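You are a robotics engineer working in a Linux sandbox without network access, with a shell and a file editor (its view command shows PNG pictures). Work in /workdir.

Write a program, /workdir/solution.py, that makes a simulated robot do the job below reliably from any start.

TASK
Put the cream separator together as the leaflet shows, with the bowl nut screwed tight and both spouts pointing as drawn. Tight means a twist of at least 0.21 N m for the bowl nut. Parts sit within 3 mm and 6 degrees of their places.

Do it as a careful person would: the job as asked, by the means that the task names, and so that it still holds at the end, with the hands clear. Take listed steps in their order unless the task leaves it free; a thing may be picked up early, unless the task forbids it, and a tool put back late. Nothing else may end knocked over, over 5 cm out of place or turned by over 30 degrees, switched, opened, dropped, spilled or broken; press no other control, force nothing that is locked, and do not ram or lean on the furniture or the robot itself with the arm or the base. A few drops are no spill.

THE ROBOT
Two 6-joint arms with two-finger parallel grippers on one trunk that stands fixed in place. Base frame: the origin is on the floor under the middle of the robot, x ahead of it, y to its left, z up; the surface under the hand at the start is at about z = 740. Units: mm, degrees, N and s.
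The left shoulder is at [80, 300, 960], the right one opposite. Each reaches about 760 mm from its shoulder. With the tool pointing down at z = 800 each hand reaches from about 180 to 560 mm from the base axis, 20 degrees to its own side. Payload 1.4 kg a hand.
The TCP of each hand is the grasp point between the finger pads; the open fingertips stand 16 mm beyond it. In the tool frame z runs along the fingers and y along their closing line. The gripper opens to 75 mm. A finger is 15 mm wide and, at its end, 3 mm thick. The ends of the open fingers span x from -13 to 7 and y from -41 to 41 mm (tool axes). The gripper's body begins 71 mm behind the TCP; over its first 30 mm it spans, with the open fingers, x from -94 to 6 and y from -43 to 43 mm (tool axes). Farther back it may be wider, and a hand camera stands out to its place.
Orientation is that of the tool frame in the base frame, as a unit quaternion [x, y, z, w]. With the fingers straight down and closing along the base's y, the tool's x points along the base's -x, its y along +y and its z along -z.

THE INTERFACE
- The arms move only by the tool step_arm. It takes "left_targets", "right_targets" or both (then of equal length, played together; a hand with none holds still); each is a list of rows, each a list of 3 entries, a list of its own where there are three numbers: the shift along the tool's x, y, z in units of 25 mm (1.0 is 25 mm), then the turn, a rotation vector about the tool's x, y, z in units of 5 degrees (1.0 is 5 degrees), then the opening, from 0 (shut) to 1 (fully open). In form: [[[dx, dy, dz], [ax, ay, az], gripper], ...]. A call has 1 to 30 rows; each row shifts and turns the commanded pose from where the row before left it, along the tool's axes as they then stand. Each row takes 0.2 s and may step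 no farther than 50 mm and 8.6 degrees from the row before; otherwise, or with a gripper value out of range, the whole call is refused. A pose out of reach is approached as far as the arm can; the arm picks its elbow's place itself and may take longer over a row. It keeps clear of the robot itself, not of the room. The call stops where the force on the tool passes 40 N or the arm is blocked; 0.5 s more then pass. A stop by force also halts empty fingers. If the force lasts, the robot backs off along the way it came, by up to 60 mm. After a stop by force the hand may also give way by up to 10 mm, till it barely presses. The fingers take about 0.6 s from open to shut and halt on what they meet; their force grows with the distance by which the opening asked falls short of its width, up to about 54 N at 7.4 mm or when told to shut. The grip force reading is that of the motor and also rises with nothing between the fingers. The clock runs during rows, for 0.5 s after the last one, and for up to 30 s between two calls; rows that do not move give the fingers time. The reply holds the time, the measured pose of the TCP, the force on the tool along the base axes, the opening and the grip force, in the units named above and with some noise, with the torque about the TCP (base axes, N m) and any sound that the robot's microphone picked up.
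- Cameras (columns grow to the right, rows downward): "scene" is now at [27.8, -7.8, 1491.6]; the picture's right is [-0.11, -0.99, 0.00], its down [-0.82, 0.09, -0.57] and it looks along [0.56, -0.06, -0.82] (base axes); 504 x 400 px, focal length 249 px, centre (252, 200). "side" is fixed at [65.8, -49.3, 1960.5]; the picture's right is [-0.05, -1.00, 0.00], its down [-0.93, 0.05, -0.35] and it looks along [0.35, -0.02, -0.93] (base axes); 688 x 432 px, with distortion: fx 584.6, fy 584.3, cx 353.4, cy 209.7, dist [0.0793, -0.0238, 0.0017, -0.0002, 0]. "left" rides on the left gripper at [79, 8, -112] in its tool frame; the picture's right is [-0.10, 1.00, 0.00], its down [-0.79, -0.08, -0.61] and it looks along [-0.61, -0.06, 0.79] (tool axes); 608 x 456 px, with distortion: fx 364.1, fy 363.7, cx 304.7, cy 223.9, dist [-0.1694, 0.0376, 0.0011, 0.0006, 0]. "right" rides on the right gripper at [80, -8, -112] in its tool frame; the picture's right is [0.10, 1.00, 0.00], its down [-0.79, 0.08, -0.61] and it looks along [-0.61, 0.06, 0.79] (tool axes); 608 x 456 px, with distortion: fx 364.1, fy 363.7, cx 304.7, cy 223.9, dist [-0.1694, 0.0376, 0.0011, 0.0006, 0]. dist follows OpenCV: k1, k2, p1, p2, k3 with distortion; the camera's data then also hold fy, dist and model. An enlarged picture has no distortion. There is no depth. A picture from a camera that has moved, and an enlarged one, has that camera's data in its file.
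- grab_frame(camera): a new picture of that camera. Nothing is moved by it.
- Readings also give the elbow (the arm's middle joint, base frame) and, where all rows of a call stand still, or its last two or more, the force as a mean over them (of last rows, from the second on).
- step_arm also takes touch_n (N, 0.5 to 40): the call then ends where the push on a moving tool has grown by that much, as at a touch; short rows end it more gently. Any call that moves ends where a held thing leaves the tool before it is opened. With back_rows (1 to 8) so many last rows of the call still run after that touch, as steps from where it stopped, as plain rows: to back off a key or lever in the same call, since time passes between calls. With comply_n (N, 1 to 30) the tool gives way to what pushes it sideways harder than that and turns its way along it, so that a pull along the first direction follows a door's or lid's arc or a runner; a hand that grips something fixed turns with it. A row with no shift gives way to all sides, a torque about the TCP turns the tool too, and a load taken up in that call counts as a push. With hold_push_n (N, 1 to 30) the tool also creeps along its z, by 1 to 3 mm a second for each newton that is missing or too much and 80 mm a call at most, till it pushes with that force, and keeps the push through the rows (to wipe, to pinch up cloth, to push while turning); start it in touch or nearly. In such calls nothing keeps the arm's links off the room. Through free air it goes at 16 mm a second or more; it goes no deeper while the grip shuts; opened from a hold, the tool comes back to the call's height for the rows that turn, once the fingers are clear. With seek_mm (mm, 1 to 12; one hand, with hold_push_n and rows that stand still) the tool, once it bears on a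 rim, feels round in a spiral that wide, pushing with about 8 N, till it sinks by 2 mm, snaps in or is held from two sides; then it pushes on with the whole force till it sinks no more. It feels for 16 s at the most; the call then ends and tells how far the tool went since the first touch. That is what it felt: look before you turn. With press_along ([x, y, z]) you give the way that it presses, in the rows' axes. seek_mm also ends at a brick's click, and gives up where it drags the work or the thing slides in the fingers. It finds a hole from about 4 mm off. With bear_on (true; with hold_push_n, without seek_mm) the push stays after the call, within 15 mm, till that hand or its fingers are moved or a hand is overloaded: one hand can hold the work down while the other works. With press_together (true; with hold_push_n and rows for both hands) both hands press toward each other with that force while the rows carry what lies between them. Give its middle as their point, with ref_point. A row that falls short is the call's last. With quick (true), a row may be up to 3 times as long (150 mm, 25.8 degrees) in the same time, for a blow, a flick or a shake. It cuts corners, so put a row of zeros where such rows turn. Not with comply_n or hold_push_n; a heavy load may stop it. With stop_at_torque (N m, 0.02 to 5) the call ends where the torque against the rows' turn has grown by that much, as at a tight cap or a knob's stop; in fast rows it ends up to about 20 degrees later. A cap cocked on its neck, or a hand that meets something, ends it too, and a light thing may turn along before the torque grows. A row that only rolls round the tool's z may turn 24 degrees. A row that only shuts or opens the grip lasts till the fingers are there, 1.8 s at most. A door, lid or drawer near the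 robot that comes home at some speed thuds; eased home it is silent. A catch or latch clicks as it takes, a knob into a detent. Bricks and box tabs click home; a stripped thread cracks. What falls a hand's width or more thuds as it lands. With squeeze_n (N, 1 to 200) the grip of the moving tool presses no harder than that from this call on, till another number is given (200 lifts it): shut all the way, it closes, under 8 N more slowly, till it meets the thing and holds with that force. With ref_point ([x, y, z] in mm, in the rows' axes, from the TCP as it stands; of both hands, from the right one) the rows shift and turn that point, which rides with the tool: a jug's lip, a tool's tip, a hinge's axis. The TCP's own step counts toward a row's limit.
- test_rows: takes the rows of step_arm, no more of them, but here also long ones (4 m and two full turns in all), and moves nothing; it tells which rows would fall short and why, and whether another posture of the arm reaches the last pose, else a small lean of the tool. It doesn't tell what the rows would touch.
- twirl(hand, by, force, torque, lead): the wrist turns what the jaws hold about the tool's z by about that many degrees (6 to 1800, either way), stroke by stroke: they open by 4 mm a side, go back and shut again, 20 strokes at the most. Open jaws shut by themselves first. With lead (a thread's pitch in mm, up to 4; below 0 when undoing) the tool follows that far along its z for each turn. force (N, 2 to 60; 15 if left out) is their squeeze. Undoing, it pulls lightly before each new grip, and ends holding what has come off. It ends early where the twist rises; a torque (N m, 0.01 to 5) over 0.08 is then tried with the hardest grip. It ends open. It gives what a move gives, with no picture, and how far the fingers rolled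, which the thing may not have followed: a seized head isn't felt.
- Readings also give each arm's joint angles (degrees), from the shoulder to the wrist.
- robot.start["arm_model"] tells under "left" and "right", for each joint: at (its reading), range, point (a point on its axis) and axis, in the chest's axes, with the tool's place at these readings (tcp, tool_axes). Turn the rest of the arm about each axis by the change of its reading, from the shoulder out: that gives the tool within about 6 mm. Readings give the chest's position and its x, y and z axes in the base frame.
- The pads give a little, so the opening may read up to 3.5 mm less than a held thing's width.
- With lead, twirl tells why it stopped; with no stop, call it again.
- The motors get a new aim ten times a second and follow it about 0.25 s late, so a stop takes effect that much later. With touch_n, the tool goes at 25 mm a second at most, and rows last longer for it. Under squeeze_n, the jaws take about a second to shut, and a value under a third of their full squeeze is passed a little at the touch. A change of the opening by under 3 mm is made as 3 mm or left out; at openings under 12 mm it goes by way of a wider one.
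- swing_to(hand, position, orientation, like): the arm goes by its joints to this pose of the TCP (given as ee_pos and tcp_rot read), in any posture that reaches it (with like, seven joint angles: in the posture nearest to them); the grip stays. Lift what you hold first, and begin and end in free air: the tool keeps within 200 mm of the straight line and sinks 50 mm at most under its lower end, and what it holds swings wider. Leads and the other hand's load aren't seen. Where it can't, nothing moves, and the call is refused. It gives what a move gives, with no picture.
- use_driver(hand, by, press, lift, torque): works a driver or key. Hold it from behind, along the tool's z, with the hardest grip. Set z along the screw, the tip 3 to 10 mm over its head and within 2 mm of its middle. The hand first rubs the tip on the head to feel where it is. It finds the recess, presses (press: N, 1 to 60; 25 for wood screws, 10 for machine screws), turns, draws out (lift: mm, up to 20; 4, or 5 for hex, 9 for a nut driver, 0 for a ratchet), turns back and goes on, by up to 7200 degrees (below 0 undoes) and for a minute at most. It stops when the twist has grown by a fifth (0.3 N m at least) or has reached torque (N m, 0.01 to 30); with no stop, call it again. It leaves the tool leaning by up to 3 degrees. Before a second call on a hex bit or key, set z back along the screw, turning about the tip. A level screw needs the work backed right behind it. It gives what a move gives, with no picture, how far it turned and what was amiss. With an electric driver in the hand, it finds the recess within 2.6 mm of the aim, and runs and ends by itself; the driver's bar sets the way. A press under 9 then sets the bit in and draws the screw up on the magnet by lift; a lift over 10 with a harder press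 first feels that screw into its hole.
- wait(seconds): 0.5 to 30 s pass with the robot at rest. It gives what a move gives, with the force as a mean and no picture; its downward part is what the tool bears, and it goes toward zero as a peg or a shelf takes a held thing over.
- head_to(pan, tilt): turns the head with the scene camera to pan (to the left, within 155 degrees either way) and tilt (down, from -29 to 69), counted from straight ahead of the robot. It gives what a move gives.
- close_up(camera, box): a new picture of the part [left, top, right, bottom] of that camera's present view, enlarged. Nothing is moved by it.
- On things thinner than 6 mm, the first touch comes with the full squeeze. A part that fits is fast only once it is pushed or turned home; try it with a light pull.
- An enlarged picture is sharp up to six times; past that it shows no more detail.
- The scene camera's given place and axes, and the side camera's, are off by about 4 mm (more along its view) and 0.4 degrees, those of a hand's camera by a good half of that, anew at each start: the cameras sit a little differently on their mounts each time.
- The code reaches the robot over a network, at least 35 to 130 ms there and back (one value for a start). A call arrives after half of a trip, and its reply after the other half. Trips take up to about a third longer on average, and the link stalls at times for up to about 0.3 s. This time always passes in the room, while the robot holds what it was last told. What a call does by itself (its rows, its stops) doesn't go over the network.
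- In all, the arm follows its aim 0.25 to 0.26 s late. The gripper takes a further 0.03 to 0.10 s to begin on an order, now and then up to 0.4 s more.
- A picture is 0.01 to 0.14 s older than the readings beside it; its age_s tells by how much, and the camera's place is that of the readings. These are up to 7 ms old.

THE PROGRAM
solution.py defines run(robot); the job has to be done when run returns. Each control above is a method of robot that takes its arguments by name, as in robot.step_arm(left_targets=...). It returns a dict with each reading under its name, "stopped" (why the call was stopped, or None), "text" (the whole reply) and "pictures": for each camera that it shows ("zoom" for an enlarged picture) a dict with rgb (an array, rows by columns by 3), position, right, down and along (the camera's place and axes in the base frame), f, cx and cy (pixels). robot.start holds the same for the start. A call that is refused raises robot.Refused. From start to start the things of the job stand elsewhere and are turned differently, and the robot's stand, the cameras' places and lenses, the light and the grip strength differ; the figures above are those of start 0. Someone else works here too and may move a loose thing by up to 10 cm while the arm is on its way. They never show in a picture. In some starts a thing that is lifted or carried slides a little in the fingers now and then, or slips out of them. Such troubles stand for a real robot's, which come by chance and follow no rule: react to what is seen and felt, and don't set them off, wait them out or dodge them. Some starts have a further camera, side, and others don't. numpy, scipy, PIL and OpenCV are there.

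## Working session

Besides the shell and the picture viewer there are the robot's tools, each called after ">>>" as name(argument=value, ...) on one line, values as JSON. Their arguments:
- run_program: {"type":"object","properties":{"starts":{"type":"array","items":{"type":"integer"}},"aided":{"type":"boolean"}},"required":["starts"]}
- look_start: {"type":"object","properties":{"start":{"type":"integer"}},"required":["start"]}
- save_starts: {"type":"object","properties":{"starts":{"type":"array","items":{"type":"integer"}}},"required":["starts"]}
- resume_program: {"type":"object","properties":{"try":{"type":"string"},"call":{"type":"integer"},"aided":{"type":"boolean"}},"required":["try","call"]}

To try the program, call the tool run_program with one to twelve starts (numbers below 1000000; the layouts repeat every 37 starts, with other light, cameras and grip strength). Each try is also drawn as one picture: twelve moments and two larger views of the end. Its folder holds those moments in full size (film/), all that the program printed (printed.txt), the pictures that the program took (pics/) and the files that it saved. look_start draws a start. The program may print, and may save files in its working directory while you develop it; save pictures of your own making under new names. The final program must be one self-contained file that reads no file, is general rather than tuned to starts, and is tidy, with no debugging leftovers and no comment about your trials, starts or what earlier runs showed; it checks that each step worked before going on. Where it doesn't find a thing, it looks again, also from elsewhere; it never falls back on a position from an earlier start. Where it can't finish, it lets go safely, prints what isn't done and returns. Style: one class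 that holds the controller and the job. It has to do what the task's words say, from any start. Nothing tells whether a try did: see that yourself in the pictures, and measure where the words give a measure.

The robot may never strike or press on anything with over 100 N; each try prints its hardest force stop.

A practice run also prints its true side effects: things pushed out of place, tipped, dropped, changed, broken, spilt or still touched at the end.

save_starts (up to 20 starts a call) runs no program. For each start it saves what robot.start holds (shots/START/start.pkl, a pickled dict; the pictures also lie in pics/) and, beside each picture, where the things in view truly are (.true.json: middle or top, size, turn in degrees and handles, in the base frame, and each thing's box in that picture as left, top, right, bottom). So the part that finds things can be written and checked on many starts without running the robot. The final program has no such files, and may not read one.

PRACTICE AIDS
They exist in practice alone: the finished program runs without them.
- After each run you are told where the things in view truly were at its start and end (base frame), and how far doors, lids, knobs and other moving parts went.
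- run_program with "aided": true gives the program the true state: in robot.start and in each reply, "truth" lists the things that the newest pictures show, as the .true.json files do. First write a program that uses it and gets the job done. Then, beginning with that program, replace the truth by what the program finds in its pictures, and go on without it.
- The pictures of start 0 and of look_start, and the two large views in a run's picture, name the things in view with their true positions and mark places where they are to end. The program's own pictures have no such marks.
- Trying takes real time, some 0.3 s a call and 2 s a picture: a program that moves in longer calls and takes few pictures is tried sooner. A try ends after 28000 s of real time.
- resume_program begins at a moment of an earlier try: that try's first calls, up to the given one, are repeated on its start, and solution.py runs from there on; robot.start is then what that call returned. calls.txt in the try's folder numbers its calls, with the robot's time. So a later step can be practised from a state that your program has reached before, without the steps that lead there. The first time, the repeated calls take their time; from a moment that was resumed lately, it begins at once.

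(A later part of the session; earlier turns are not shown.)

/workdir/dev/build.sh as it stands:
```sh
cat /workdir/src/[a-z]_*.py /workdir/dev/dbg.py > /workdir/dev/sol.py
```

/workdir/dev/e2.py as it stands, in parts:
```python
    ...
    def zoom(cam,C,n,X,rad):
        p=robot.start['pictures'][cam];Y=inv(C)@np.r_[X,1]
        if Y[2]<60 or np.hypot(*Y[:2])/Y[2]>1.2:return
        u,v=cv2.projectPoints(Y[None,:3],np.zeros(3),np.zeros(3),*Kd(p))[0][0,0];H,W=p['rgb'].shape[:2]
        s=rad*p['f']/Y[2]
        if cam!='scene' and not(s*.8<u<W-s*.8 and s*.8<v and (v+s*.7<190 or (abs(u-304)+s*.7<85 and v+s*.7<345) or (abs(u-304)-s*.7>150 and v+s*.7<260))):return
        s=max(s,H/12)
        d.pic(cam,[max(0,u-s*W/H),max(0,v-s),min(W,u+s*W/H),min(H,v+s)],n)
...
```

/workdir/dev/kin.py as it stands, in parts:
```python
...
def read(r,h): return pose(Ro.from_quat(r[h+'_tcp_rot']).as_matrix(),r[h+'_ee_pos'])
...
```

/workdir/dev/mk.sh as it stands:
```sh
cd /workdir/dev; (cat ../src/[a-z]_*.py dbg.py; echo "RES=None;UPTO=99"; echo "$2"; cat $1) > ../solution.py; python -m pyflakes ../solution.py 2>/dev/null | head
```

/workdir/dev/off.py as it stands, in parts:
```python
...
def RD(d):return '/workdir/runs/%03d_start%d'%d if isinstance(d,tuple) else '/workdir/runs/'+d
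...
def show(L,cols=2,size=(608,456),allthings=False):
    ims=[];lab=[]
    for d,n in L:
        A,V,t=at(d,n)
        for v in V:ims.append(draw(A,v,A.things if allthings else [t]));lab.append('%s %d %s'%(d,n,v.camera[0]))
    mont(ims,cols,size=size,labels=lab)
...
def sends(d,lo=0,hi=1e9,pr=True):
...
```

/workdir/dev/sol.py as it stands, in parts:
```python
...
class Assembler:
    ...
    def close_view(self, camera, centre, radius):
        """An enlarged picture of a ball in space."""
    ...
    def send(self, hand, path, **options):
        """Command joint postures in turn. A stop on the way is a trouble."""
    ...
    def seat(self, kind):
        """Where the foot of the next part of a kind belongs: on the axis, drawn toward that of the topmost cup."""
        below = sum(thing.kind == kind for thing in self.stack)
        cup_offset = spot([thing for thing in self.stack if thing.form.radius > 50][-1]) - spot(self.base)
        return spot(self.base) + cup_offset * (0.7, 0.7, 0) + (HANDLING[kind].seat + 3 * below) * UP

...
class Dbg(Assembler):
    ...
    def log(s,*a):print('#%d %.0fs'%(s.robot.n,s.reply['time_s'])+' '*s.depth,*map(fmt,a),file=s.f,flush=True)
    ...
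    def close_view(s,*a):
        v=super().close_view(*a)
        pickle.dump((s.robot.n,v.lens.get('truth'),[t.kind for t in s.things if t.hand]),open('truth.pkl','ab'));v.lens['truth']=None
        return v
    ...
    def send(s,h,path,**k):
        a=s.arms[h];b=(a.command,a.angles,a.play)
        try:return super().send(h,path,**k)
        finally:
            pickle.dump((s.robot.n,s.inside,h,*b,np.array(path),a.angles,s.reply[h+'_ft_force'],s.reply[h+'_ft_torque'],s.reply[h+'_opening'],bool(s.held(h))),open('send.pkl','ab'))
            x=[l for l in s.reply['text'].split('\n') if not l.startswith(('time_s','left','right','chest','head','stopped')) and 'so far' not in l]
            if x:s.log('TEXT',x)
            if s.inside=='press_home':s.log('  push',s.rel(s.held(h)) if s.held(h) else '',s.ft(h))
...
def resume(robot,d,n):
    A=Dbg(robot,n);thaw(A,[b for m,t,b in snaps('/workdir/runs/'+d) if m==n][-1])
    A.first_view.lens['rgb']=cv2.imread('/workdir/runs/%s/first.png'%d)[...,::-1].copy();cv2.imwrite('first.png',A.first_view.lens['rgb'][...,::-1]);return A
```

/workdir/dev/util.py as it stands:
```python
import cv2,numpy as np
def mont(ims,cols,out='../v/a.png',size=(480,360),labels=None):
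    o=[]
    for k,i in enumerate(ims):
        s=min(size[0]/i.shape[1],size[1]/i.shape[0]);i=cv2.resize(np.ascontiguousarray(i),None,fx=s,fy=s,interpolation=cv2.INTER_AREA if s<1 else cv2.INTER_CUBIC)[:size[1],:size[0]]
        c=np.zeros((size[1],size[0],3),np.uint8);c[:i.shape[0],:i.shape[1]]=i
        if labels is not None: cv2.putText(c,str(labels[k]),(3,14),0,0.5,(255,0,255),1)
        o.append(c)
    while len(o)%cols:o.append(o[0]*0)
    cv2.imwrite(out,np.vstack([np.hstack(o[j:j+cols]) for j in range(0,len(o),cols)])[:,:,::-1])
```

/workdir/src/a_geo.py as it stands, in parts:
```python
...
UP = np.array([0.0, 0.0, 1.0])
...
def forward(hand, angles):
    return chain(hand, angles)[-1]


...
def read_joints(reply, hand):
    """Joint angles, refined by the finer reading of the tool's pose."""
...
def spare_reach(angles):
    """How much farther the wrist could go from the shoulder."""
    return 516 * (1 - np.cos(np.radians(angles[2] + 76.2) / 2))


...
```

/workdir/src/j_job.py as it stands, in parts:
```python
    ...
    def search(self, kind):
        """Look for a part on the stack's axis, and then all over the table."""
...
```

```bash
cd /workdir/dev; grep -A200 'install cone' ../runs/029_start39/log.txt | cut -c1-170 | head -14; echo; grep -A400 'install tank' ../runs/029_start37/log.txt | grep -v work_fing | cut -c1-190 | head -75
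```

```text
#132 251s install cone
#132 251s  search cone
#142 256s     tumble pic135 0.63424045 [478.9  73.8 886.9] lean 119 dir 10 cpu 3
#142 256s     tumble pic135 0.63049793 [457.6  70.1 927.6] lean 118 dir 8 cpu 3
#142 256s     tumble pic135 0.6220086 [468.  72. 876.] lean 170 dir 9 cpu 3
#142 256s     tumble pic135 0.52777505 [480.1  93.3 877.6] lean 133 dir 56 cpu 3
#142 256s     tumble pic135 0.5997725 [468.2  72.4 876.1] lean 167 dir 22 cpu 3
#142 256s     tumble pic135 0.011663381 [ 542.9 -282.1  756.5] lean 111 dir 164 cpu 3
#142 256s   inspect pic135 cone
#146 282s      tumble pic147 0.35510516 [499.6  78.4 858.5] lean 119 dir -33 cpu 3
#146 282s  plan cone -> l t130 s0 h-35 y-71 c50.8 cr relay [565.1 294.5 762.7] lean 113
#146 282s  grip cone l t130 s0 h-35 y-71 c50.8 cr relay [565.1 294.5 762.7] lean 113
#148 298s     see cone pic149 0.86 [ -3.8   7.4 127.7] lean [ 39.3 -33.5] d [ 9.8 -2.5 -0.2] 7
#148 298s   !! grip RuntimeError('it has been moved')

#902 1290s install tank
#902 1290s  plan tank -> l t50 s1 h10 y-30 c2.7
#902 1290s  grip tank l t50 s1 h10 y-30 c2.7
#905 1300s     see tank pic906 0.50 [ 96.7 381.3   0. ] lean [0. 0.] d [1.5 0.2 0. ] 0
#910 1305s     settle 4 [-0.3 -0.3 -0.1] [-0.1  0.1 -0.1]
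#914 1309s     settle 3 [-0.2 -0.2  0.5] [-0.1  0.  -0. ]
#918 1313s     see tank pic919 0.45 [ 77.2 380.8  13.6] lean [3.1 0. ] d [-3.4 -0.4 -0.3] 2
#918 1313s  put_on tank l t50 s1 h10 y-30 c2.7
#919 1319s   align tank l t50 s1 h10 y-30 c2.7 260
#921 1319s      stack [ 0.2  0.2 -0. ] [-1.3  0.8 -0.4] mi [-0.2 -0.8] 0.2 cr [ 1.1 -1.2] 0.6 ch [ 1.1 -1.2] fl [ 2.  -1.6]
#921 1319s      see tank pic922 0.45 0.35 [  3.4   5.5 269.3] lean [ 0.3 -0.8] d [-0.5  2.9 -1.2] 1
#928 1327s      settle 6 [ 0.6 -0.2 -0.5] [ 0.   0.  -0.4]
#928 1327s   align tank l t50 s1 h10 y-30 c2.7 234
#931 1329s      stack [-0.3  0.9 -1.2] [ 0.  -0.1 -0.2] mi [-0.2 -0.8] 0.2 cr [ 1.1 -1.3] 0.7 ch [ 1.4 -0.7] fl [ 2.3 -1.3]
#931 1329s      see tank pic932 0.48 0.45 [  1.   -0.4 231.8] lean [ 0.3 -0.5] d [ 0.4  0.2 -0.4] 0
#932 1332s      settle 1 [ 0.5 -0.6  0.9] [-0.3 -0.2 -0.8]
#932 1332s   lower tank [ 446.2 -117.6  960. ]
#933 1333s      at [  0.   -1.2 231.9] lean [-0.   0.1] F[ 2.6 -3.  -0.2] T[0.2, -0.04, 0.0] o3.6
#934 1333s      at [  0.1  -0.9 226.9] lean [ 0.1 -0. ] F[ 1.8 -1.7 -1.8] T[0.18, -0.02, 0.01] o3.6
#935 1334s      at [  0.5  -0.8 225.2] lean [ 0. -0.] F[-0.6  0.6 -2.1] T[0.19, -0.06, 0.05] o3.6
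#936 1335s      at [  1.2  -1.3 223.9] lean [-0.6  0.2] F[ 3.  -2.8  0.3] T[0.14, -0.02, 0.01] o3.6
#937 1336s      at [  1.3  -2.2 220.6] lean [-0.6  0.4] F[-0.7  0.4 -0.9] T[0.1, 0.11, -0.04] o3.6
#938 1337s   lower -> True
#940 1338s     settle 2 [ 0.5  0.5 -0.7] [0.5 0.3 0.3]
#940 1338s   let_go tank
#945 1342s     stack [ 0.  -1.2  1.3] [ 0.3 -0.4 -0.2] mi [-0.4 -0.7] 0.2 cr [ 0.1 -0.5] -0.1 ch [0.8 0. ] fl [0.4 0.4]
#945 1342s     see tank pic946 0.11 -0.02 [ -2.   -0.7 238. ] lean [0.2 0.5]
#945 1342s   !! accept RuntimeError('it is not where it was expected')
#945 1342s  accept tank -> EXC
#945 1342s  recover tank
#947 1346s  search tank
#950 1350s     stack [-0.2 -0.1 -0.1] [ 0.  -0.1 -0. ] mi [-0.8 -0. ] 0.1 cr [0.6 0. ] 0.3 ch [0.8 0.3] fl [0.4 0.4]
#950 1350s     see tank pic951 0.07 -0.01 [  3.    3.3 217. ] lean [-0.3  0.2]
#959 1350s     tumble pic952 0.558805 [ 583.  -292.3  782.6] lean 0 dir 19 cpu 1
#959 1350s     tumble pic952 0.21062644 [ 474.7  -88.5 1030.1] lean 86 dir -95 cpu 2
#959 1350s     tumble pic952 0.04299013 [489.6 249.8 834.1] lean 132 dir -175 cpu 1
#959 1350s     tumble pic952 0.28425762 [ 699.4 -244.5  828.2] lean 92 dir -135 cpu 2
#959 1350s     tumble pic952 0.1925603 [ 396.1  -87.8 1048.7] lean 95 dir 87 cpu 2
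#959 1350s     tumble pic952 0.032077037 [486.9 151.  806.9] lean 46 dir 18 cpu 2
#959 1350s   inspect pic952 tank
#963 1374s      tumble pic964 0.5949138 [ 583.3 -292.9  781.1] lean 1 dir 47 cpu 6
#963 1374s  plan tank -> r t35 s-1 h-10 y18 c0.7
#963 1374s  grip tank r t35 s-1 h-10 y18 c0.7
#965 1386s     see tank pic966 0.51 [ 137.4 -174.8   -0.9] lean [-0.  0.] d [-0.2  1.5  0. ] 0
#968 1389s     settle 2 [-0.3 -0.   1.1] [ 0.2 -0.1 -0. ]
#970 1392s     settle 1 [-0.4 -0.5 -0.1] [ 0.1 -0.  -0. ]
#974 1395s     see tank pic975 0.53 [ 120.2 -174.4    9.2] lean [3.2 1. ] d [-3.9 -2.2 -0.4] 2
#974 1395s  put_on tank r t35 s-1 h-10 y18 c0.7
#975 1401s   align tank r t35 s-1 h-10 y18 c0.7 260
#977 1401s      stack [1.  0.4 0.4] [0.1 0.7 0.4] mi [-0.2 -0.1] 0.2 cr [0.6 0.1] 0.0 ch [-0.5 -0.6] fl [ 0.6 -0. ]
#977 1401s      see tank pic978 0.51 0.54 [ -0.8  -2.8 272.9] lean [-0.6  0.5] d [ 0.4 -0.  -0.8] 0
#979 1406s      settle 1 [0.4 0.6 0.5] [ 0.2 -0.1  0.2]
#979 1406s   align tank r t35 s-1 h-10 y18 c0.7 234
#982 1408s      stack [-0.   0.2 -0.6] [ 0.1 -4.  -1.7] mi [-0.1 -0. ] 0.5 cr [0.  1.8] -2.0 ch [0.7 2.3] fl [1.9 1.9]
#982 1408s      see tank pic983 0.45 0.54 [  0.5  -4.8 235.4] lean [-0.1  0.3] d [-0.1 -0.   0.4] 0
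#989 1416s      settle 6 [-0.5 -1.1  0.2] [-0.1 -0.1  0. ]
#989 1416s   lower tank [ 447.  -114.9  960. ]
#990 1417s      at [  2.1   3.2 233.8] lean [ 0.  -0.2] F[1.7 0.  0.9] T[-0.04, 0.1, -0.01] o2.6
#991 1418s      at [  2.2   3.1 233.6] lean [-0.3 -0.2] F[1.7 0.7 2.3] T[-0.03, 0.18, 0.05] o2.6
#992 1420s      at [  1.8   4.3 233.6] lean [-0.5 -0.2] F[-1.8 -1.1  0.3] T[0.06, 0.17, 0.09] o2.6
#993 1422s      at [  4.3   0.9 225.8] lean [0.  0.3] F[-1.4 -0.7 -2.1] T[-0.09, -0.03, -0.01] o2.6
#994 1423s      at [  4.9   2.3 225.2] lean [-0.3  0.1] F[ 1.3 -0.5 -1.4] T[-0.1, -0.07, 0.0] o2.6
#995 1424s      at [  6.5   3.2 223.6] lean [-1.2 -0.3] F[ 2.4 -0.5  0.2] T[-0.04, 0.04, -0.04] o2.6
#996 1424s      at [  6.6   3.9 222.4] lean [-1.4 -0.5] F[ 1.  -0.5  2.6] T[0.17, 0.16, 0.01] o2.6
#997 1425s      at [  6.5   3.9 221.7] lean [-1.3 -0.4] F[-0.5 -0.6  3. ] T[0.19, 0.15, 0.03] o2.9
#998 1426s      at [  6.6   3.9 221.1] lean [-1.2 -0.5] F[ 0.7 -0.9  4.7] T[0.24, 0.05, 0.04] o2.9
#999 1427s      at [  6.5   3.9 221.1] lean [-1.2 -0.4] F[-0.8 -1.9  3.9] T[0.24, 0.09, 0.03] o2.9
#1000 1429s      at [  6.5   5.4 221.1] lean [-0.7 -0.6] F[-1.8 -1.1  3.5] T[0.23, 0.04, 0.0] o2.9
#1001 1431s      at [  5.8   3.7 220.8] lean [-0.7 -0.6] F[ 0.2 -0.8  2.8] T[0.24, 0.05, -0.01] o2.9
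#1002 1432s   lower -> True
#1002 1432s   let_go tank
#1007 1436s     stack [-0.2 -0.5  0.8] [0.3 4.  1.8] mi [0.1 0. ] 1.2 cr [1.4 0.2] -0.0 ch [0.1 0.4] fl [0.4 0.4]
#1007 1436s     see tank pic1008 0.32 0.48 [  8.7   9.  225.3] lean [-1.1 -1.6]
#1007 1436s  accept tank -> False
#1007 1436s  plan tank -> r t35 s1 h50 y7 c0.9
```

```bash
cd /workdir/dev; head -1 ../runs/029_start39/log.txt; grep -E "missing|!!" ../runs/029_start37/log.txt | head -5; python - <<'E'
from off import *
ims=[cv2.imread('../runs/029_start39/first.png')[...,::-1],cv2.imread(sorted(glob.glob('../runs/029_start37/table*.png'))[-1])[...,::-1]]
print(glob.glob('../runs/029_start37/table*.png'))
mont(ims,1,size=(1500,640),out='../v/b.png')
show([((29,37),932),((29,37),946)])
E
```

```text
#60 154s missing ['cone'] [499.1  77.8 740. ] 0.04
#62 172s missing [] [ 445.2 -117.1  740. ] 0.02
#64 190s   !! grip RuntimeError('it is not where it was expected')
#945 1342s   !! accept RuntimeError('it is not where it was expected')
#1065 1503s   !! put_on RuntimeError('it does not go on')
#1114 1557s   !! put_on RuntimeError('it does not go on')
['../runs/029_start37/table76.png', '../runs/029_start37/table959.png']
```

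View /workdir/v/a.png

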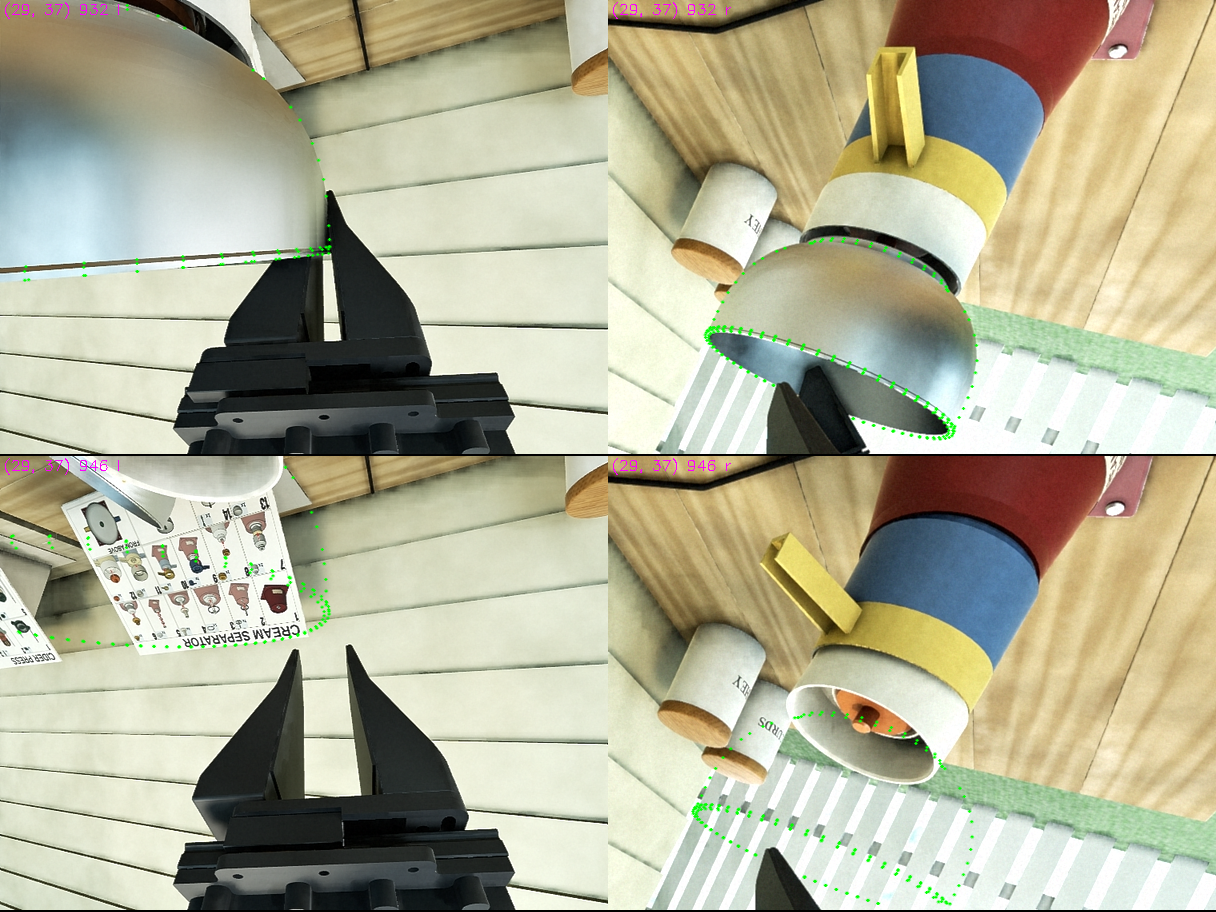

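View /workdir/v/b.png

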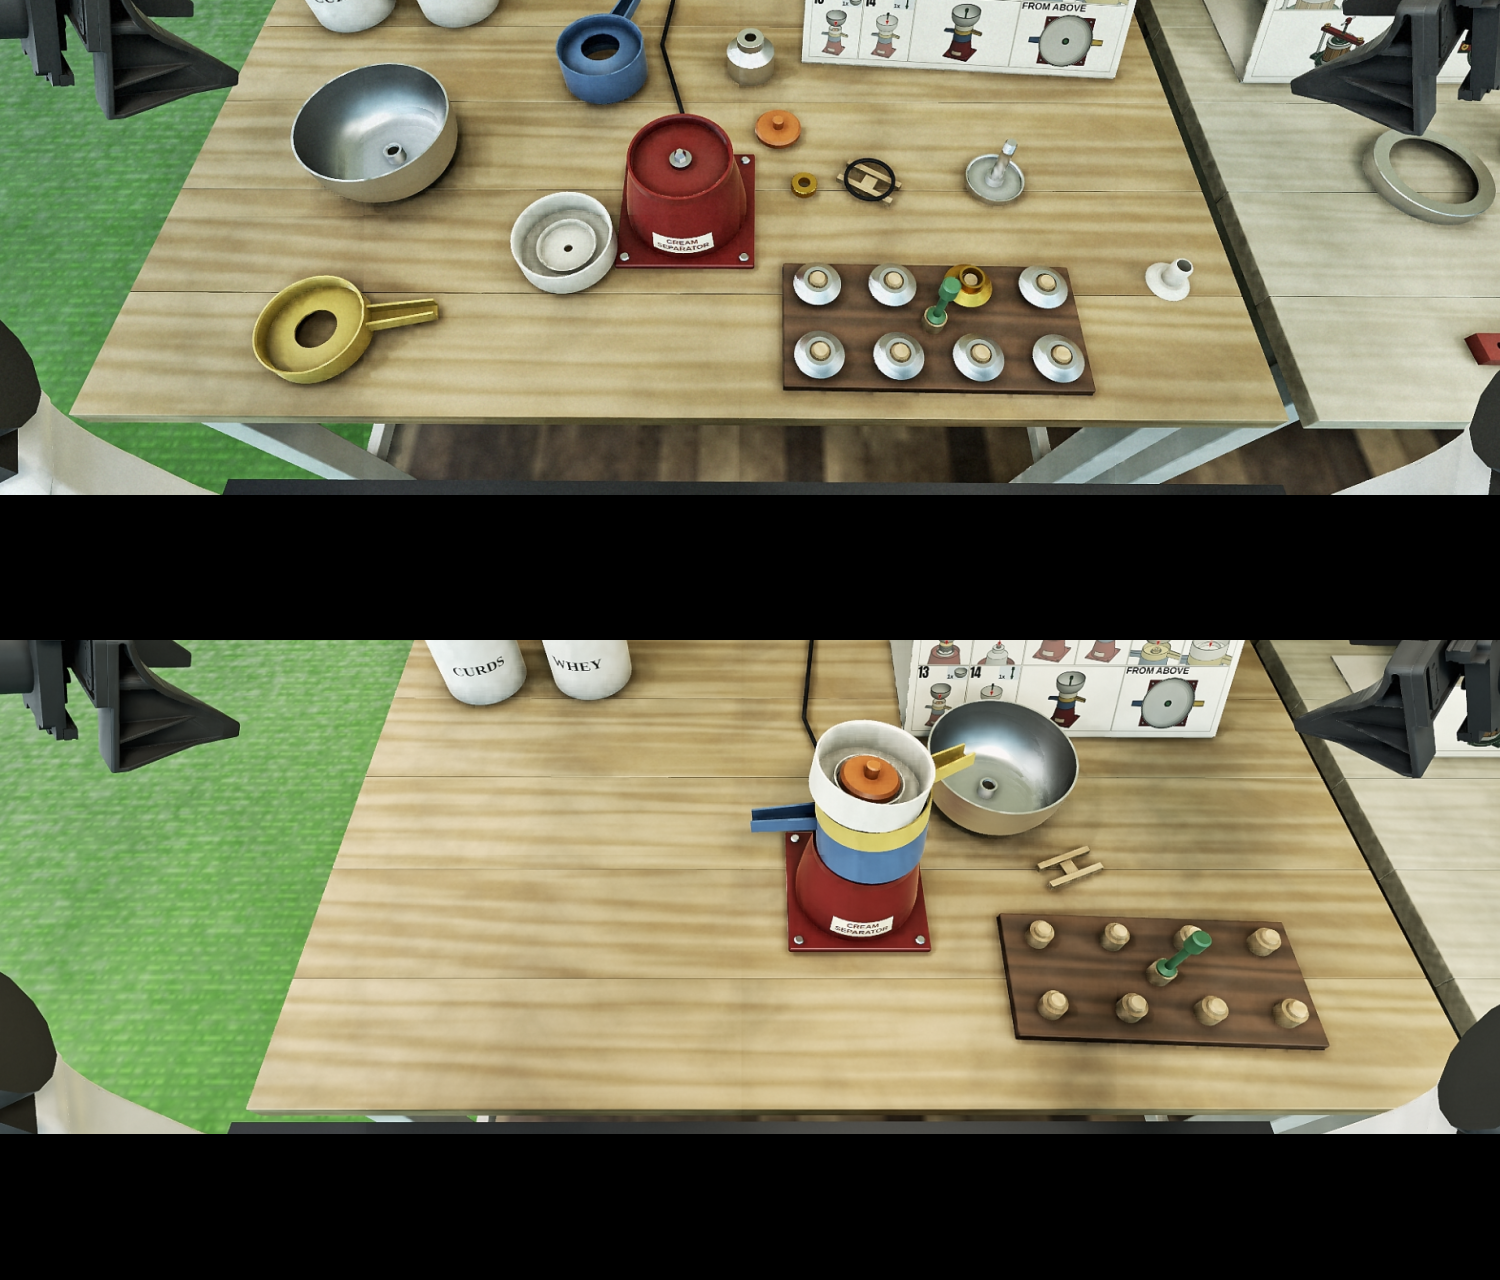

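```bash
cd /workdir/dev; NB=1 python - <<'E'
from off import *
o=sends((29,37),937,946)
for n,ins,h,c0,a0,pl,path,a1,F,T,op,held in o:
    if 940<=n<=946:
        print(n,op,a0,a1,spare_reach(a1));print(path)
E
sed -n '939,947p' ../runs/029_start37/calls.txt; grep TEXT ../runs/029_start37/log.txt | cut -c1-200 | head
```

```text
937 low 1 dc 0.1 0.6 0.8 -0.5 -0.1 0.4 | res 0.4 -1.0 0.4 -2.3 -0.7 0.7 | p 482.5 -51.0 1037.7 | F -1 0 -1
938 low 1 dc -0.2 -0.9 0.6 -1.2 0.2 -0.2 | res 0.4 -1.5 0.3 -2.6 -0.7 0.5 | p 481.4 -52.3 1038.4 | F 0 0 0
939 put 1 dc 0.3 0.0 -0.9 1.3 -0.3 0.0 | res 0.4 -1.5 -0.2 -2.4 -0.6 0.5 | p 481.3 -49.7 1039.0 | F -1 -0 -2
940 put 1 dc 0.1 1.4 -0.5 0.6 0.0 0.0 | res 0.4 -0.2 -0.5 -2.1 -0.6 0.3 | p 481.6 -48.7 1038.6 | F -1 2 -3
941 wor 1 dc 0.0 0.0 0.0 0.0 0.0 0.0 | res 0.4 -0.4 1.1 -1.1 -0.5 -0.0 | p 486.8 -54.7 1050.6 | F 1 -0 -0
942 let 4 dc 0.0 1.6 -9.2 8.0 -0.0 -0.1 | res 0.4 0.4 0.2 0.1 -0.3 -0.1 | p 486.0 -54.7 1085.1 | F -2 2 -2
943 let 5 dc -2.2 -6.6 2.2 5.3 2.2 1.5 | res -0.0 -1.0 0.7 -0.3 0.4 0.1 | p 454.2 -40.8 1102.5 | F -0 0 -2
946 wor 1 dc 0.0 0.0 0.0 0.0 0.0 0.0 | res -0.0 -1.0 0.7 -0.3 0.5 0.1 | p 454.3 -40.7 1102.6 | F 0 0 -1
940 3.6 [-44.48  24.68 -16.79 -59.4   19.6   18.12] [-44.36  24.79 -17.02 -59.01  19.59  18.3 ] 67.29882946037037
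[[-43.96  24.6  -17.48 -61.14  19.    18.64]]
941 21.6 [-44.36  24.79 -17.02 -59.01  19.59  18.3 ] [-44.37  25.03 -18.58 -59.99  19.48  18.68] 63.87082314737838
[[-43.96  24.6  -17.48 -61.14  19.    18.64]]
942 21.6 [-44.37  25.03 -18.58 -59.99  19.48  18.68] [-44.35  25.72 -26.94 -53.26  19.24  18.68] 46.94194424973755
[[-43.94  24.88 -19.6  -59.    18.99  18.62]
 [-43.93  25.23 -21.84 -57.11  18.98  18.6 ]
 [-43.92  25.65 -24.2  -55.17  18.97  18.58]
 [-43.91  26.17 -26.71 -53.18  18.96  18.57]]
943 21.6 [-44.35  25.72 -26.94 -53.26  19.24  18.68] [-46.09  20.6  -25.2  -47.6   20.68  19.92] 50.26298951408611
[[-44.45  23.9  -25.72 -52.21  19.7   18.9 ]
 [-44.84  22.77 -25.3  -51.2   20.05  19.17]
 [-45.25  21.68 -24.96 -50.15  20.4   19.45]
 [-45.67  20.63 -24.7  -49.04  20.76  19.74]
 [-46.09  19.62 -24.52 -47.9   21.12  20.04]]
946 21.6 [-46.09  20.6  -25.2  -47.6   20.68  19.92] [-46.07  20.59 -25.2  -47.6   20.67  19.91] 50.27017578074605
[[-46.09  19.62 -24.52 -47.9   21.12  20.04]]
939 1337.4 s step_arm
940 1338.2 s step_arm
941 1339.2 s step_arm
942 1340.6 s step_arm
943 1342.2 s step_arm
944 1342.3 s close_up
945 1342.4 s close_up
946 1344.3 s step_arm
947 1345.7 s step_arm
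```

```bash
cd /workdir/dev; NB=1 python - <<'E'
from off import *
import re
for d in [(29,33),(29,34),(29,37),(29,38),(29,40),(26,25),(26,3),(26,27),(26,28),(26,29),(26,30),(26,31),(26,32)]:
    o={x[0]:x for x in sends(d,pr=False)};L=open(RD(d)+'/log.txt').read()
    for kind in ('milk','tank'):
        n=int(re.search(r'#(\d+) \d+s +let_go '+kind,L).group(1));pl=re.search(r'put_on %s (.*)'%kind,L).group(1)
        _,ins,h,c0,a0,_,path,a1,F,T,op,held=o[n+1];T0=forward(h,a0);dp=forward(h,a1)[:3,3]-T0[:3,3]
        print(d,kind,pl,'jump z %.1f y %.1f fw %.1f'%(dp[2],dp@T0[:3,1],dp@np.cross(T0[:3,1],UP)),'op',o[n][10],op,end=' | ')
    print()
E
```

```text
(29, 33) milk l t45 s-1 h-50 y90 c2.5 jump z 2.7 y 0.7 fw 2.5 op 3.0 17.1 | (29, 33) tank l t50 s-1 h0 y-70 c2.6 jump z 7.1 y 3.2 fw 3.3 op 4.2 22.0 | 
(29, 34) milk l t40 s1 h40 y90 c2.5 jump z 0.3 y 0.4 fw 0.3 op 2.2 17.2 | (29, 34) tank l t40 s1 h20 y-20 c1.4 jump z 10.5 y -2.8 fw 4.2 op 2.7 21.8 | 
(29, 37) milk r t45 s-1 h-30 y90 c5.0 jump z 0.8 y 0.2 fw -0.3 op 3.1 17.2 | (29, 37) tank l t50 s1 h10 y-30 c2.7 jump z 11.7 y -4.5 fw 6.5 op 3.6 21.6 | 
(29, 38) milk l t40 s1 h-20 y-10 c10.5 jump z 0.6 y -0.1 fw 0.3 op 3.1 17.2 | (29, 38) tank l t45 s1 h20 y-30 c2.1 jump z 5.1 y -3.5 fw 7.0 op 3.5 21.8 | 
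(29, 40) milk r t45 s1 h50 y90 c3.0 jump z 1.1 y 2.2 fw 1.2 op 3.1 17.1 | (29, 40) tank l t55 s-1 h-10 y-60 c4.3 jump z 7.8 y 0.4 fw 0.7 op 3.9 22.1 | 
(26, 25) milk l t35 s-1 h-10 y90 c1.2 jump z 0.1 y -0.4 fw 0.1 op 2.9 17.0 | (26, 25) tank l t40 s-1 h10 y-70 c1.4 jump z 3.6 y 1.3 fw 2.2 op 3.5 21.8 | 
(26, 3) milk r t45 s1 h50 y90 c3.0 jump z 1.3 y 2.5 fw 1.0 op 2.9 17.0 | (26, 3) tank l t55 s-1 h-10 y-60 c4.3 jump z 2.3 y 1.2 fw 2.4 op 3.8 21.8 | 
(26, 27) milk l t40 s1 h50 y-170 c10.6 jump z 2.1 y 2.4 fw 2.9 op 2.9 16.8 | (26, 27) tank l t40 s1 h30 y-30 c1.2 jump z 2.7 y -1.3 fw 2.8 op 3.4 22.3 | 
(26, 28) milk l t35 s-1 h10 y90 c2.1 jump z 1.5 y -0.6 fw 1.6 op 3.1 17.0 | (26, 28) tank l t40 s1 h20 y-30 c1.8 jump z 1.6 y -1.1 fw 1.8 op 3.7 21.8 | 
(26, 29) milk l t50 s1 h0 y90 c3.0 jump z 2.4 y 1.0 fw 3.0 op 3.2 17.2 | (26, 29) tank l t45 s-1 h-10 y-60 c2.0 jump z 3.8 y 0.6 fw 2.6 op 3.2 22.2 | 
(26, 30) milk r t40 s1 h50 y90 c1.9 jump z 0.8 y -1.1 fw 1.8 op 3.0 17.1 | (26, 30) tank l t55 s1 h20 y-40 c4.1 jump z 6.1 y -2.1 fw 5.3 op 3.4 22.4 | 
(26, 31) milk l t45 s-1 h-40 y90 c2.4 jump z 1.2 y -1.6 fw 2.1 op 2.9 16.9 | (26, 31) tank l t50 s-1 h-10 y-60 c3.0 jump z 3.1 y 2.5 fw 2.9 op 2.9 22.0 | 
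(26, 32) milk l t30 s1 h30 y90 c1.0 jump z 0.2 y 0.2 fw 0.2 op 2.2 17.0 | (26, 32) tank l t35 s1 h40 y-50 c0.7 jump z 0.6 y -0.3 fw 1.3 op 3.2 22.1 | 
```

```bash
cd /workdir/dev; cat > r6.py <<'E'
def run(robot):
    A=resume(robot,'029_start37',931)
    A.reply=robot.start;o={x[0]:x for x in loads('/workdir/runs/029_start37/send.pkl')}
    arm=A.arms['left'];arm.angles=read_joints(A.reply,'left');arm.command=o[941][3]
    def pic():
        for c in('right','scene'):A.close_view(c,A.seat('tank')+40*UP,110)
    pic();arm.opening=22.;A.send('left',[arm.command],squeeze_n=200);print(arm.angles);pic()
    A.send('left',o[942][6]);print(arm.angles);pic()
def loads(f):
    f=open(f,'rb');o=[]
    while True:
        try:o.append(pickle.load(f))
        except Exception:return o
E
sh mk.sh r6.py
```

```text
(no output)
```

>>> resume_program(try="029_start37", call=940, aided=true)

```text
start 37: the program ran to its end; ended at 1341 s after 8 calls; force stops 0; side effects: none; picture: runs/030_start37/film.png
truly, at the start (base frame, mm): bowl bottom middle [608.0, -280.0, 780.0], turned 97.0 degrees; rubber ring middle [480.0, -379.0, 751.0], turned -68.0 degrees; distributor cone middle [558.0, -528.0, 759.0], turned 40.0 degrees; cone disc middle [301.0, -315.0, 768.0], turned -92.0 degrees; cone disc middle [298.0, -397.0, 768.0], turned -92.0 degrees; cone disc middle [295.0, -479.0, 768.0], turned -92.0 degrees; cone disc middle [292.0, -561.0, 768.0], turned -92.0 degrees; cone disc middle [383.0, -318.0, 768.0], turned -92.0 degrees; cone disc middle [380.0, -400.0, 768.0], turned -92.0 degrees; cone disc middle [374.0, -564.0, 768.0], turned -92.0 degrees; necked disc middle [377.0, -482.0, 773.0], turned -92.0 degrees; bowl hood middle [604.0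, -399.0, 769.0], turned -117.0 degrees; milk spout middle [571.0, 56.0, 769.0], turned -14.0 degrees; cream spout middle [348.0, 353.0, 757.0], turned -100.0 degrees; float chamber middle [393.0, 67.0, 761.0], turned -179.0 degrees; float middle [293.0, -104.0, 753.0], turned -144.0 degrees
truly, at the end (base frame, mm): bowl bottom middle [450.0, -120.0, 886.0], turned 144.0 degrees; rubber ring middle [449.0, -119.0, 853.0], turned 8.0 degrees; distributor cone middle [450.0, -120.0, 882.0], turned 86.0 degrees; cone disc middle [450.0, -121.0, 878.0], turned -106.0 degrees; cone disc middle [451.0, -120.0, 881.0], turned -36.0 degrees; cone disc middle [449.0, -120.0, 884.0], turned -92.0 degrees; cone disc middle [450.0, -121.0, 887.0], turned -35.0 degrees; cone disc middle [450.0, -120.0, 869.0], turned -66.0 degrees; cone disc middle [451.0, -120.0, 872.0], turned -75.0 degrees; cone disc middle [449.0, -120.0, 875.0], turned -35.0 degrees; necked disc middle [449.0, -120.0, 895.0], turned -55.0 degrees; bowl hood middle [449.0, -120.0, 884.0], turned -81.0 degrees; milk spout middle [450.0, -88.0, 874.0], turned 90.0 degrees; cream spout middle [450.0, -155.0, 914.0], turned -90.0 degrees; float chamber middle [451.0, -123.0, 945.0], turned 162.0 degrees; float middle [451.0, -123.0, 947.0], turned -165.0 degrees
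[-44.4  25.1 -18.6 -59.6  19.5  18.7]
[-44.3  25.7 -26.8 -53.5  19.4  18.8]
```

```bash
cd /workdir/dev; ls ../runs/030_start37/pics/*.png; python - <<'E'
import cv2,glob
from util import mont
f=sorted(glob.glob('../runs/030_start37/pics/*zoom.png'))
mont([cv2.imread(x)[...,::-1] for x in f[::2]+f[1::2]],3,size=(500,380))
E
```

```text
../runs/030_start37/pics/1001_zoom.png
../runs/030_start37/pics/1002_zoom.png
../runs/030_start37/pics/995_zoom.png
../runs/030_start37/pics/996_zoom.png
../runs/030_start37/pics/998_zoom.png
../runs/030_start37/pics/999_zoom.png
```

View /workdir/v/a.png

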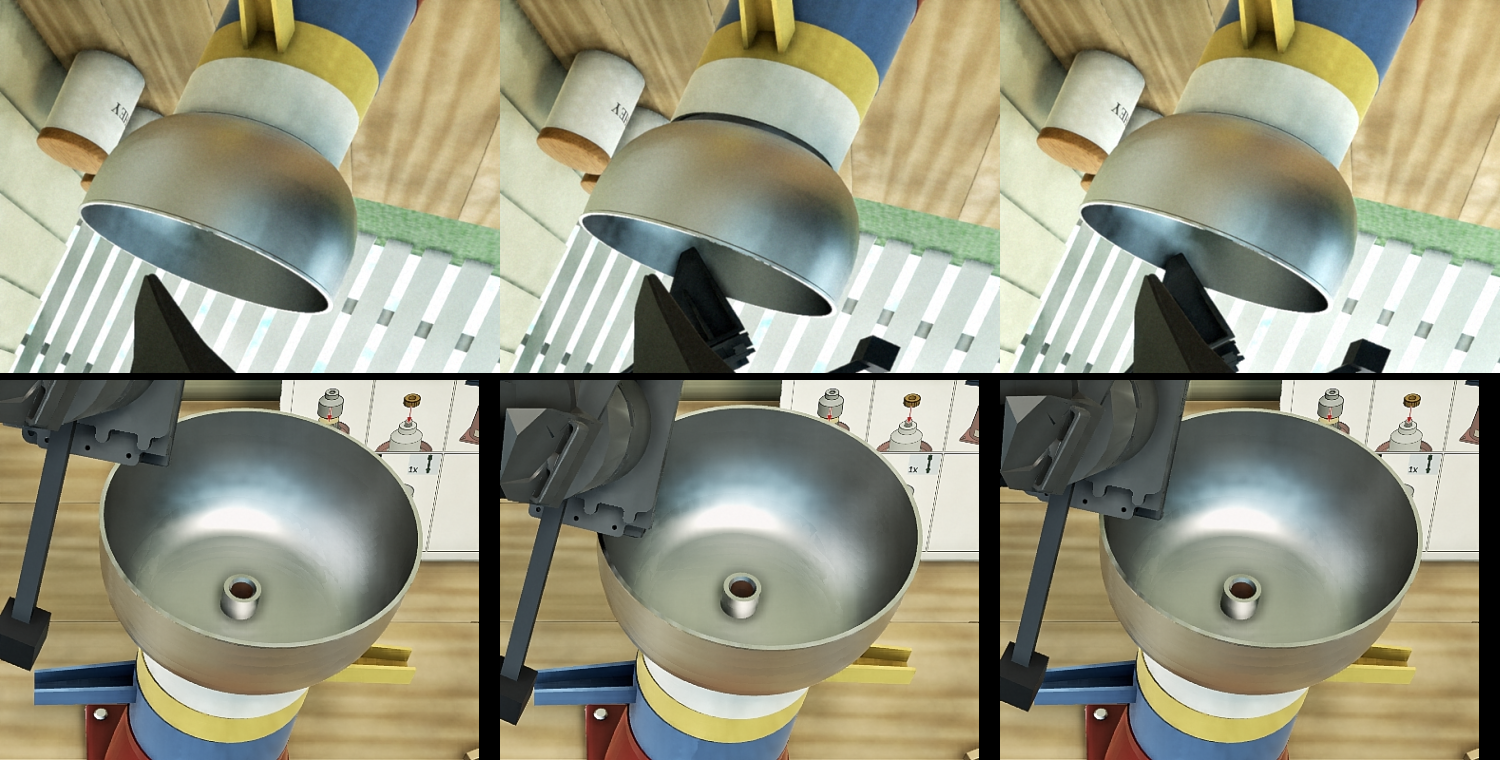

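```bash
cd /workdir/runs; grep -h TEXT */log.txt | sed 's/^#[0-9]* [0-9]*s *//' | cut -c1-110 | sort | uniq -c | sort -rn | head -8; for d in 029_start33 029_start34 029_start38 029_start40; do echo $d; grep -A400 'align tank .* 234' $d/log.txt | grep -v work_fing | sed '/install plug/,/centre plug/d' | grep -E ' at |lower|stack|see tank' | sed 's/^#[0-9]* [0-9]*s *//; s/stack .*\] mi/mi/; s/F\[.*//; s/fl \[[^]]*\]//' | tr -s ' ' | cut -c1-110 | head -n -3; done
```

```text
    128 TEXT ['stops so far: 3']
    126 TEXT ['stops so far: 1']
     60 TEXT ['stops so far: 2']
     53 TEXT ['stops so far: 4']
     50 TEXT ['stops so far: 5']
      8 TEXT ['stops so far: 6']
      8 TEXT ['heard: thud']
      6 TEXT ['the left forearm leant on something, up to 8 N']
029_start33
mi [-1.2 -0.9] 0.6 cr [-1.5 0.2] 0.4 ch [-1. 1.5] 
see tank pic1056 0.49 0.36 [ -2.2 5.2 228.6] lean [ 0.6 -0.6] d [-0.5 2.1 -1.3] 1
lower tank [501. -69.1 960. ]
at [ -1.8 1.8 228.3] lean [ 0.2 -0.1] 
at [ -1.6 1.6 228.5] lean [ 0.1 -0.1] 
at [ 0.6 -0.3 226.2] lean [-0.4 0.4] 
at [ 0.1 -0.1 225.4] lean [-0.5 0.5] 
at [ 2.6 -2.3 224.9] lean [-1. 0.9] 
at [ 0.8 -1.2 225.4] lean [-0.6 0.5] 
at [ -0.9 -0.3 225.6] lean [-0.3 0. ] 
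at [ -4. 2.8 221.5] lean [ 0.6 -0.4] 
at [ -3.3 2.1 221. ] lean [ 0.4 -0.3] 
at [ -0.6 0.5 220.5] lean [-0.2 -0. ] 
lower -> True
mi [-0.6 -0. ] 0.6 cr [-0.4 -0.9] 0.3 ch [ 0.1 -0.3] 
see tank pic1079 0.52 0.58 [ -0.2 -2.8 219.9] lean [0.3 0.6]
mi [-0.9 -0.1] 0.1 cr [-1.4 -0.1] 0.1 ch [-1.5 -0. ] ta [-0.6 -1.4]
mi [-0.8 -0.3] 0.1 cr [-1.4 -0. ] 0.2 ch [-0.6 0.4] ta [ 0. -0.3]
029_start34
mi [-0.7 -0.6] 1.0 cr [-0.5 0.4] -0.1 ch [-0.6 0.7] 
see tank pic969 0.52 0.55 [ -0.5 0. 224.3] lean [ 1.1 -0.3] d [ 0.3 -0. -0.2] 0
lower tank [494.7 29.3 960. ]
at [ 0.2 0.1 233.9] lean [-0.5 0.1] 
at [ -1.5 1. 227.9] lean [ 0. -0.2] 
at [ -0.8 0.6 226.3] lean [0. 0.1] 
at [ -0.8 0.6 226.3] lean [-0. 0.1] 
at [ -0.5 0.5 220.7] lean [ 0. -0.1] 
lower -> True
mi [-0.7 -0.2] 0.8 cr [-0.6 0.2] -0.1 ch [-0.7 0.5] 
see tank pic982 0.47 0.58 [ -0.2 1.7 219.9] lean [-0.1 -0.1]
mi [-0.9 -1. ] 0.2 cr [-0.9 0.8] -0.0 ch [-2.4 0.4] ta [-1.4 0.4]
mi [-0.7 -0.9] 0.1 cr [-1. 0.4] -0.1 ch [-1.6 0.3] ta [-0.4 1.1]
mi [-1.1 -0. ] 0.2 cr [-0.2 -0.2] -0.2 ch [-0. -0.5] ta [ 0.7 -0.4]
029_start38
mi [-0.1 -0.9] 0.4 cr [-0.1 -0.6] -0.2 ch [0.1 0.2] 
see tank pic1010 0.55 0.56 [ -0.2 -1.3 232.2] lean [ 0.1 -0.1] d [ 0.7 -0.4 -0.5] 0
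lower tank [501.2 -19.9 960. ]
at [ 1.8 0.4 235.4] lean [-0.3 0.2] 
at [ 1.3 0.3 230.2] lean [-0.1 0. ] 
at [ 0.7 0.6 226. ] lean [ 0. -0.] 
at [ 0.9 0.2 224.4] lean [-0.1 0. ] 
at [ 1.4 0. 221.6] lean [-0.3 0.3] 
at [ 0.6 -0. 221.2] lean [-0.5 0.3] 
at [ 0.2 0.5 220.3] lean [-0.4 0.2] 
lower -> True
mi [ 0.1 -0.4] 0.4 cr [ 0.2 -0.3] 0.1 ch [ 0.5 -0.2] 
see tank pic1027 0.37 0.60 [ 0.9 0.4 220.1] lean [-0.2 0.6]
mi [-0.3 -0.3] -0.1 cr [-1.3 0.5] -0.3 ch [-2.3 0.8] ta [0.4 1.8]
mi [-0.2 -0.4] -0.1 cr [-1.3 0.5] -0.3 ch [-2.2 0.8] ta [0.8 1.1]
mi [-0.2 -0.3] -0.1 cr [-1.1 0.6] -0.3 ch [-2. 0.8] ta [1.4 0.3]
mi [-0.2 -0.3] -0.1 cr [-1.2 0.6] -0.3 ch [-2. 0.8] ta [ 1.7 -0.2]
mi [-0.2 -0.3] -0.1 cr [-1.1 0.6] -0.3 ch [-2. 0.8] ta [ 1.7 -0.2]
mi [-0.2 -0.3] -0.1 cr [-1.1 0.6] -0.3 ch [-2. 0.8] ta [ 1.7 -0.2]
mi [-0.1 -0.3] -0.1 cr [-1.1 0.6] -0.3 ch [-2. 0.8] ta [ 0.9 -0.2]
029_start40
mi [-0.6 -0.7] 0.5 cr [ 0.6 -0.9] 0.0 ch [0.9 0.7] 
see tank pic927 0.39 0.25 [ 1.9 -0.4 234.2] lean [ 0. -0.3] d [-0.1 -0. -0.6] 0
lower tank [ 499.3 -120. 960. ]
at [ 0.6 1.1 231.9] lean [-0. -0.3] 
at [ 0.2 0.4 229.4] lean [0.1 0.3] 
at [ 1.1 0.8 229.6] lean [-0. 0.2] 
at [ 1.5 0.4 228.7] lean [-0.2 0.2] 
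at [ 2. 1.5 223.3] lean [-0. 0.] 
at [ 2.2 0.3 223.5] lean [-0.3 0.2] 
at [ 2.6 0.4 222.1] lean [-0.6 0.4] 
at [ 2.5 -0.2 222.5] lean [-0.5 0.3] 
at [ 2.5 -0.1 223.1] lean [-0.6 0.3] 
at [ 0.4 0.1 222.4] lean [-0.3 0.1] 
lower -> False
mi [-0.8 0.1] 0.5 cr [ 0.7 -1.5] 0.1 ch [1.2 0. ] 
see tank pic943 0.47 0.27 [ 2. -1.3 232.7] lean [-0.2 0.5] d [-0.3 -1. -1.7] 1
lower tank [ 499.5 -120.7 960. ]
at [ 0.9 -0.1 229.1] lean [ 0.1 -0.3] 
at [ 0.6 -0.1 225.8] lean [ 0. -0.2] 
at [ 0.8 -0.8 224.4] lean [ 0.1 -0.1] 
at [ 0.9 -0.4 222.1] lean [ 0.1 -0.2] 
at [ 2. -2.2 222.9] lean [-0.7 0.7] 
at [ 2.4 -1.9 222. ] lean [-0.6 0.6] 
at [ 1.1 -1.3 222.6] lean [-0.7 0.5] 
at [ 0.7 -1.4 222.4] lean [-0.5 0.1] 
at [ 0.4 -3. 221.5] lean [-0.2 -0. ] 
lower -> False
mi [-0.4 0.4] 0.5 cr [ 0.3 -1.8] -0.3 ch [ 0.9 -0.7] 
see tank pic962 0.47 0.30 [ 1.2 -3.6 230.9] lean [-0.3 0.2] d [ 0.2 0.1 -0.7] 0
lower tank [ 499.2 -121. 960. ]
at [ 0.9 -0.6 238.7] lean [-0.4 0.2] 
at [ 0.6 -0.5 237. ] lean [-0.3 0.1] 
at [ 0.2 -0.8 235.6] lean [-0. 0.3] 
at [ 0.6 -0.6 234.2] lean [-0.1 0.2] 
at [ 1.2 -0.5 229.7] lean [-0. 0.2] 
at [ 0.8 -0.1 223.3] lean [ 0.1 -0. ] 
at [ 2.6 -1.9 222.5] lean [-0.4 0.5] 
at [ 2.5 -1.7 222.5] lean [-0.8 0.8] 
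at [ 2.1 -0.3 222.6] lean [-0.5 0.3] 
at [ 2.6 -0.8 222.3] lean [-0.5 0.1] 
at [ 1.7 -0.7 221.7] lean [-0.3 0.1] 
at [ 1.6 -0.7 221.6] lean [-0.3 0.1] 
at [ 1.6 -0.6 221.3] lean [-0.4 0.1] 
at [ 2.5 -0.2 222. ] lean [-0.4 0.4] 
at [ 2. -2.6 222.1] lean [-0.3 0.3] 
at [ 0.3 -0.8 221.3] lean [-0.2 -0.1] 
lower -> False
mi [-0.2 0.4] 0.5 cr [ 0.3 -1.6] -0.5 ch [ 0.9 -0.2] 
see tank pic993 0.50 0.38 [ 1.5 -3.3 221.5] lean [-0.1 -0. ]
mi [ 0.2 -0.4] 0.3 cr [ 0.7 -0.1] 0.8 ch [ 0.7 -0.4] ta [ 0.4 -0.9]
```

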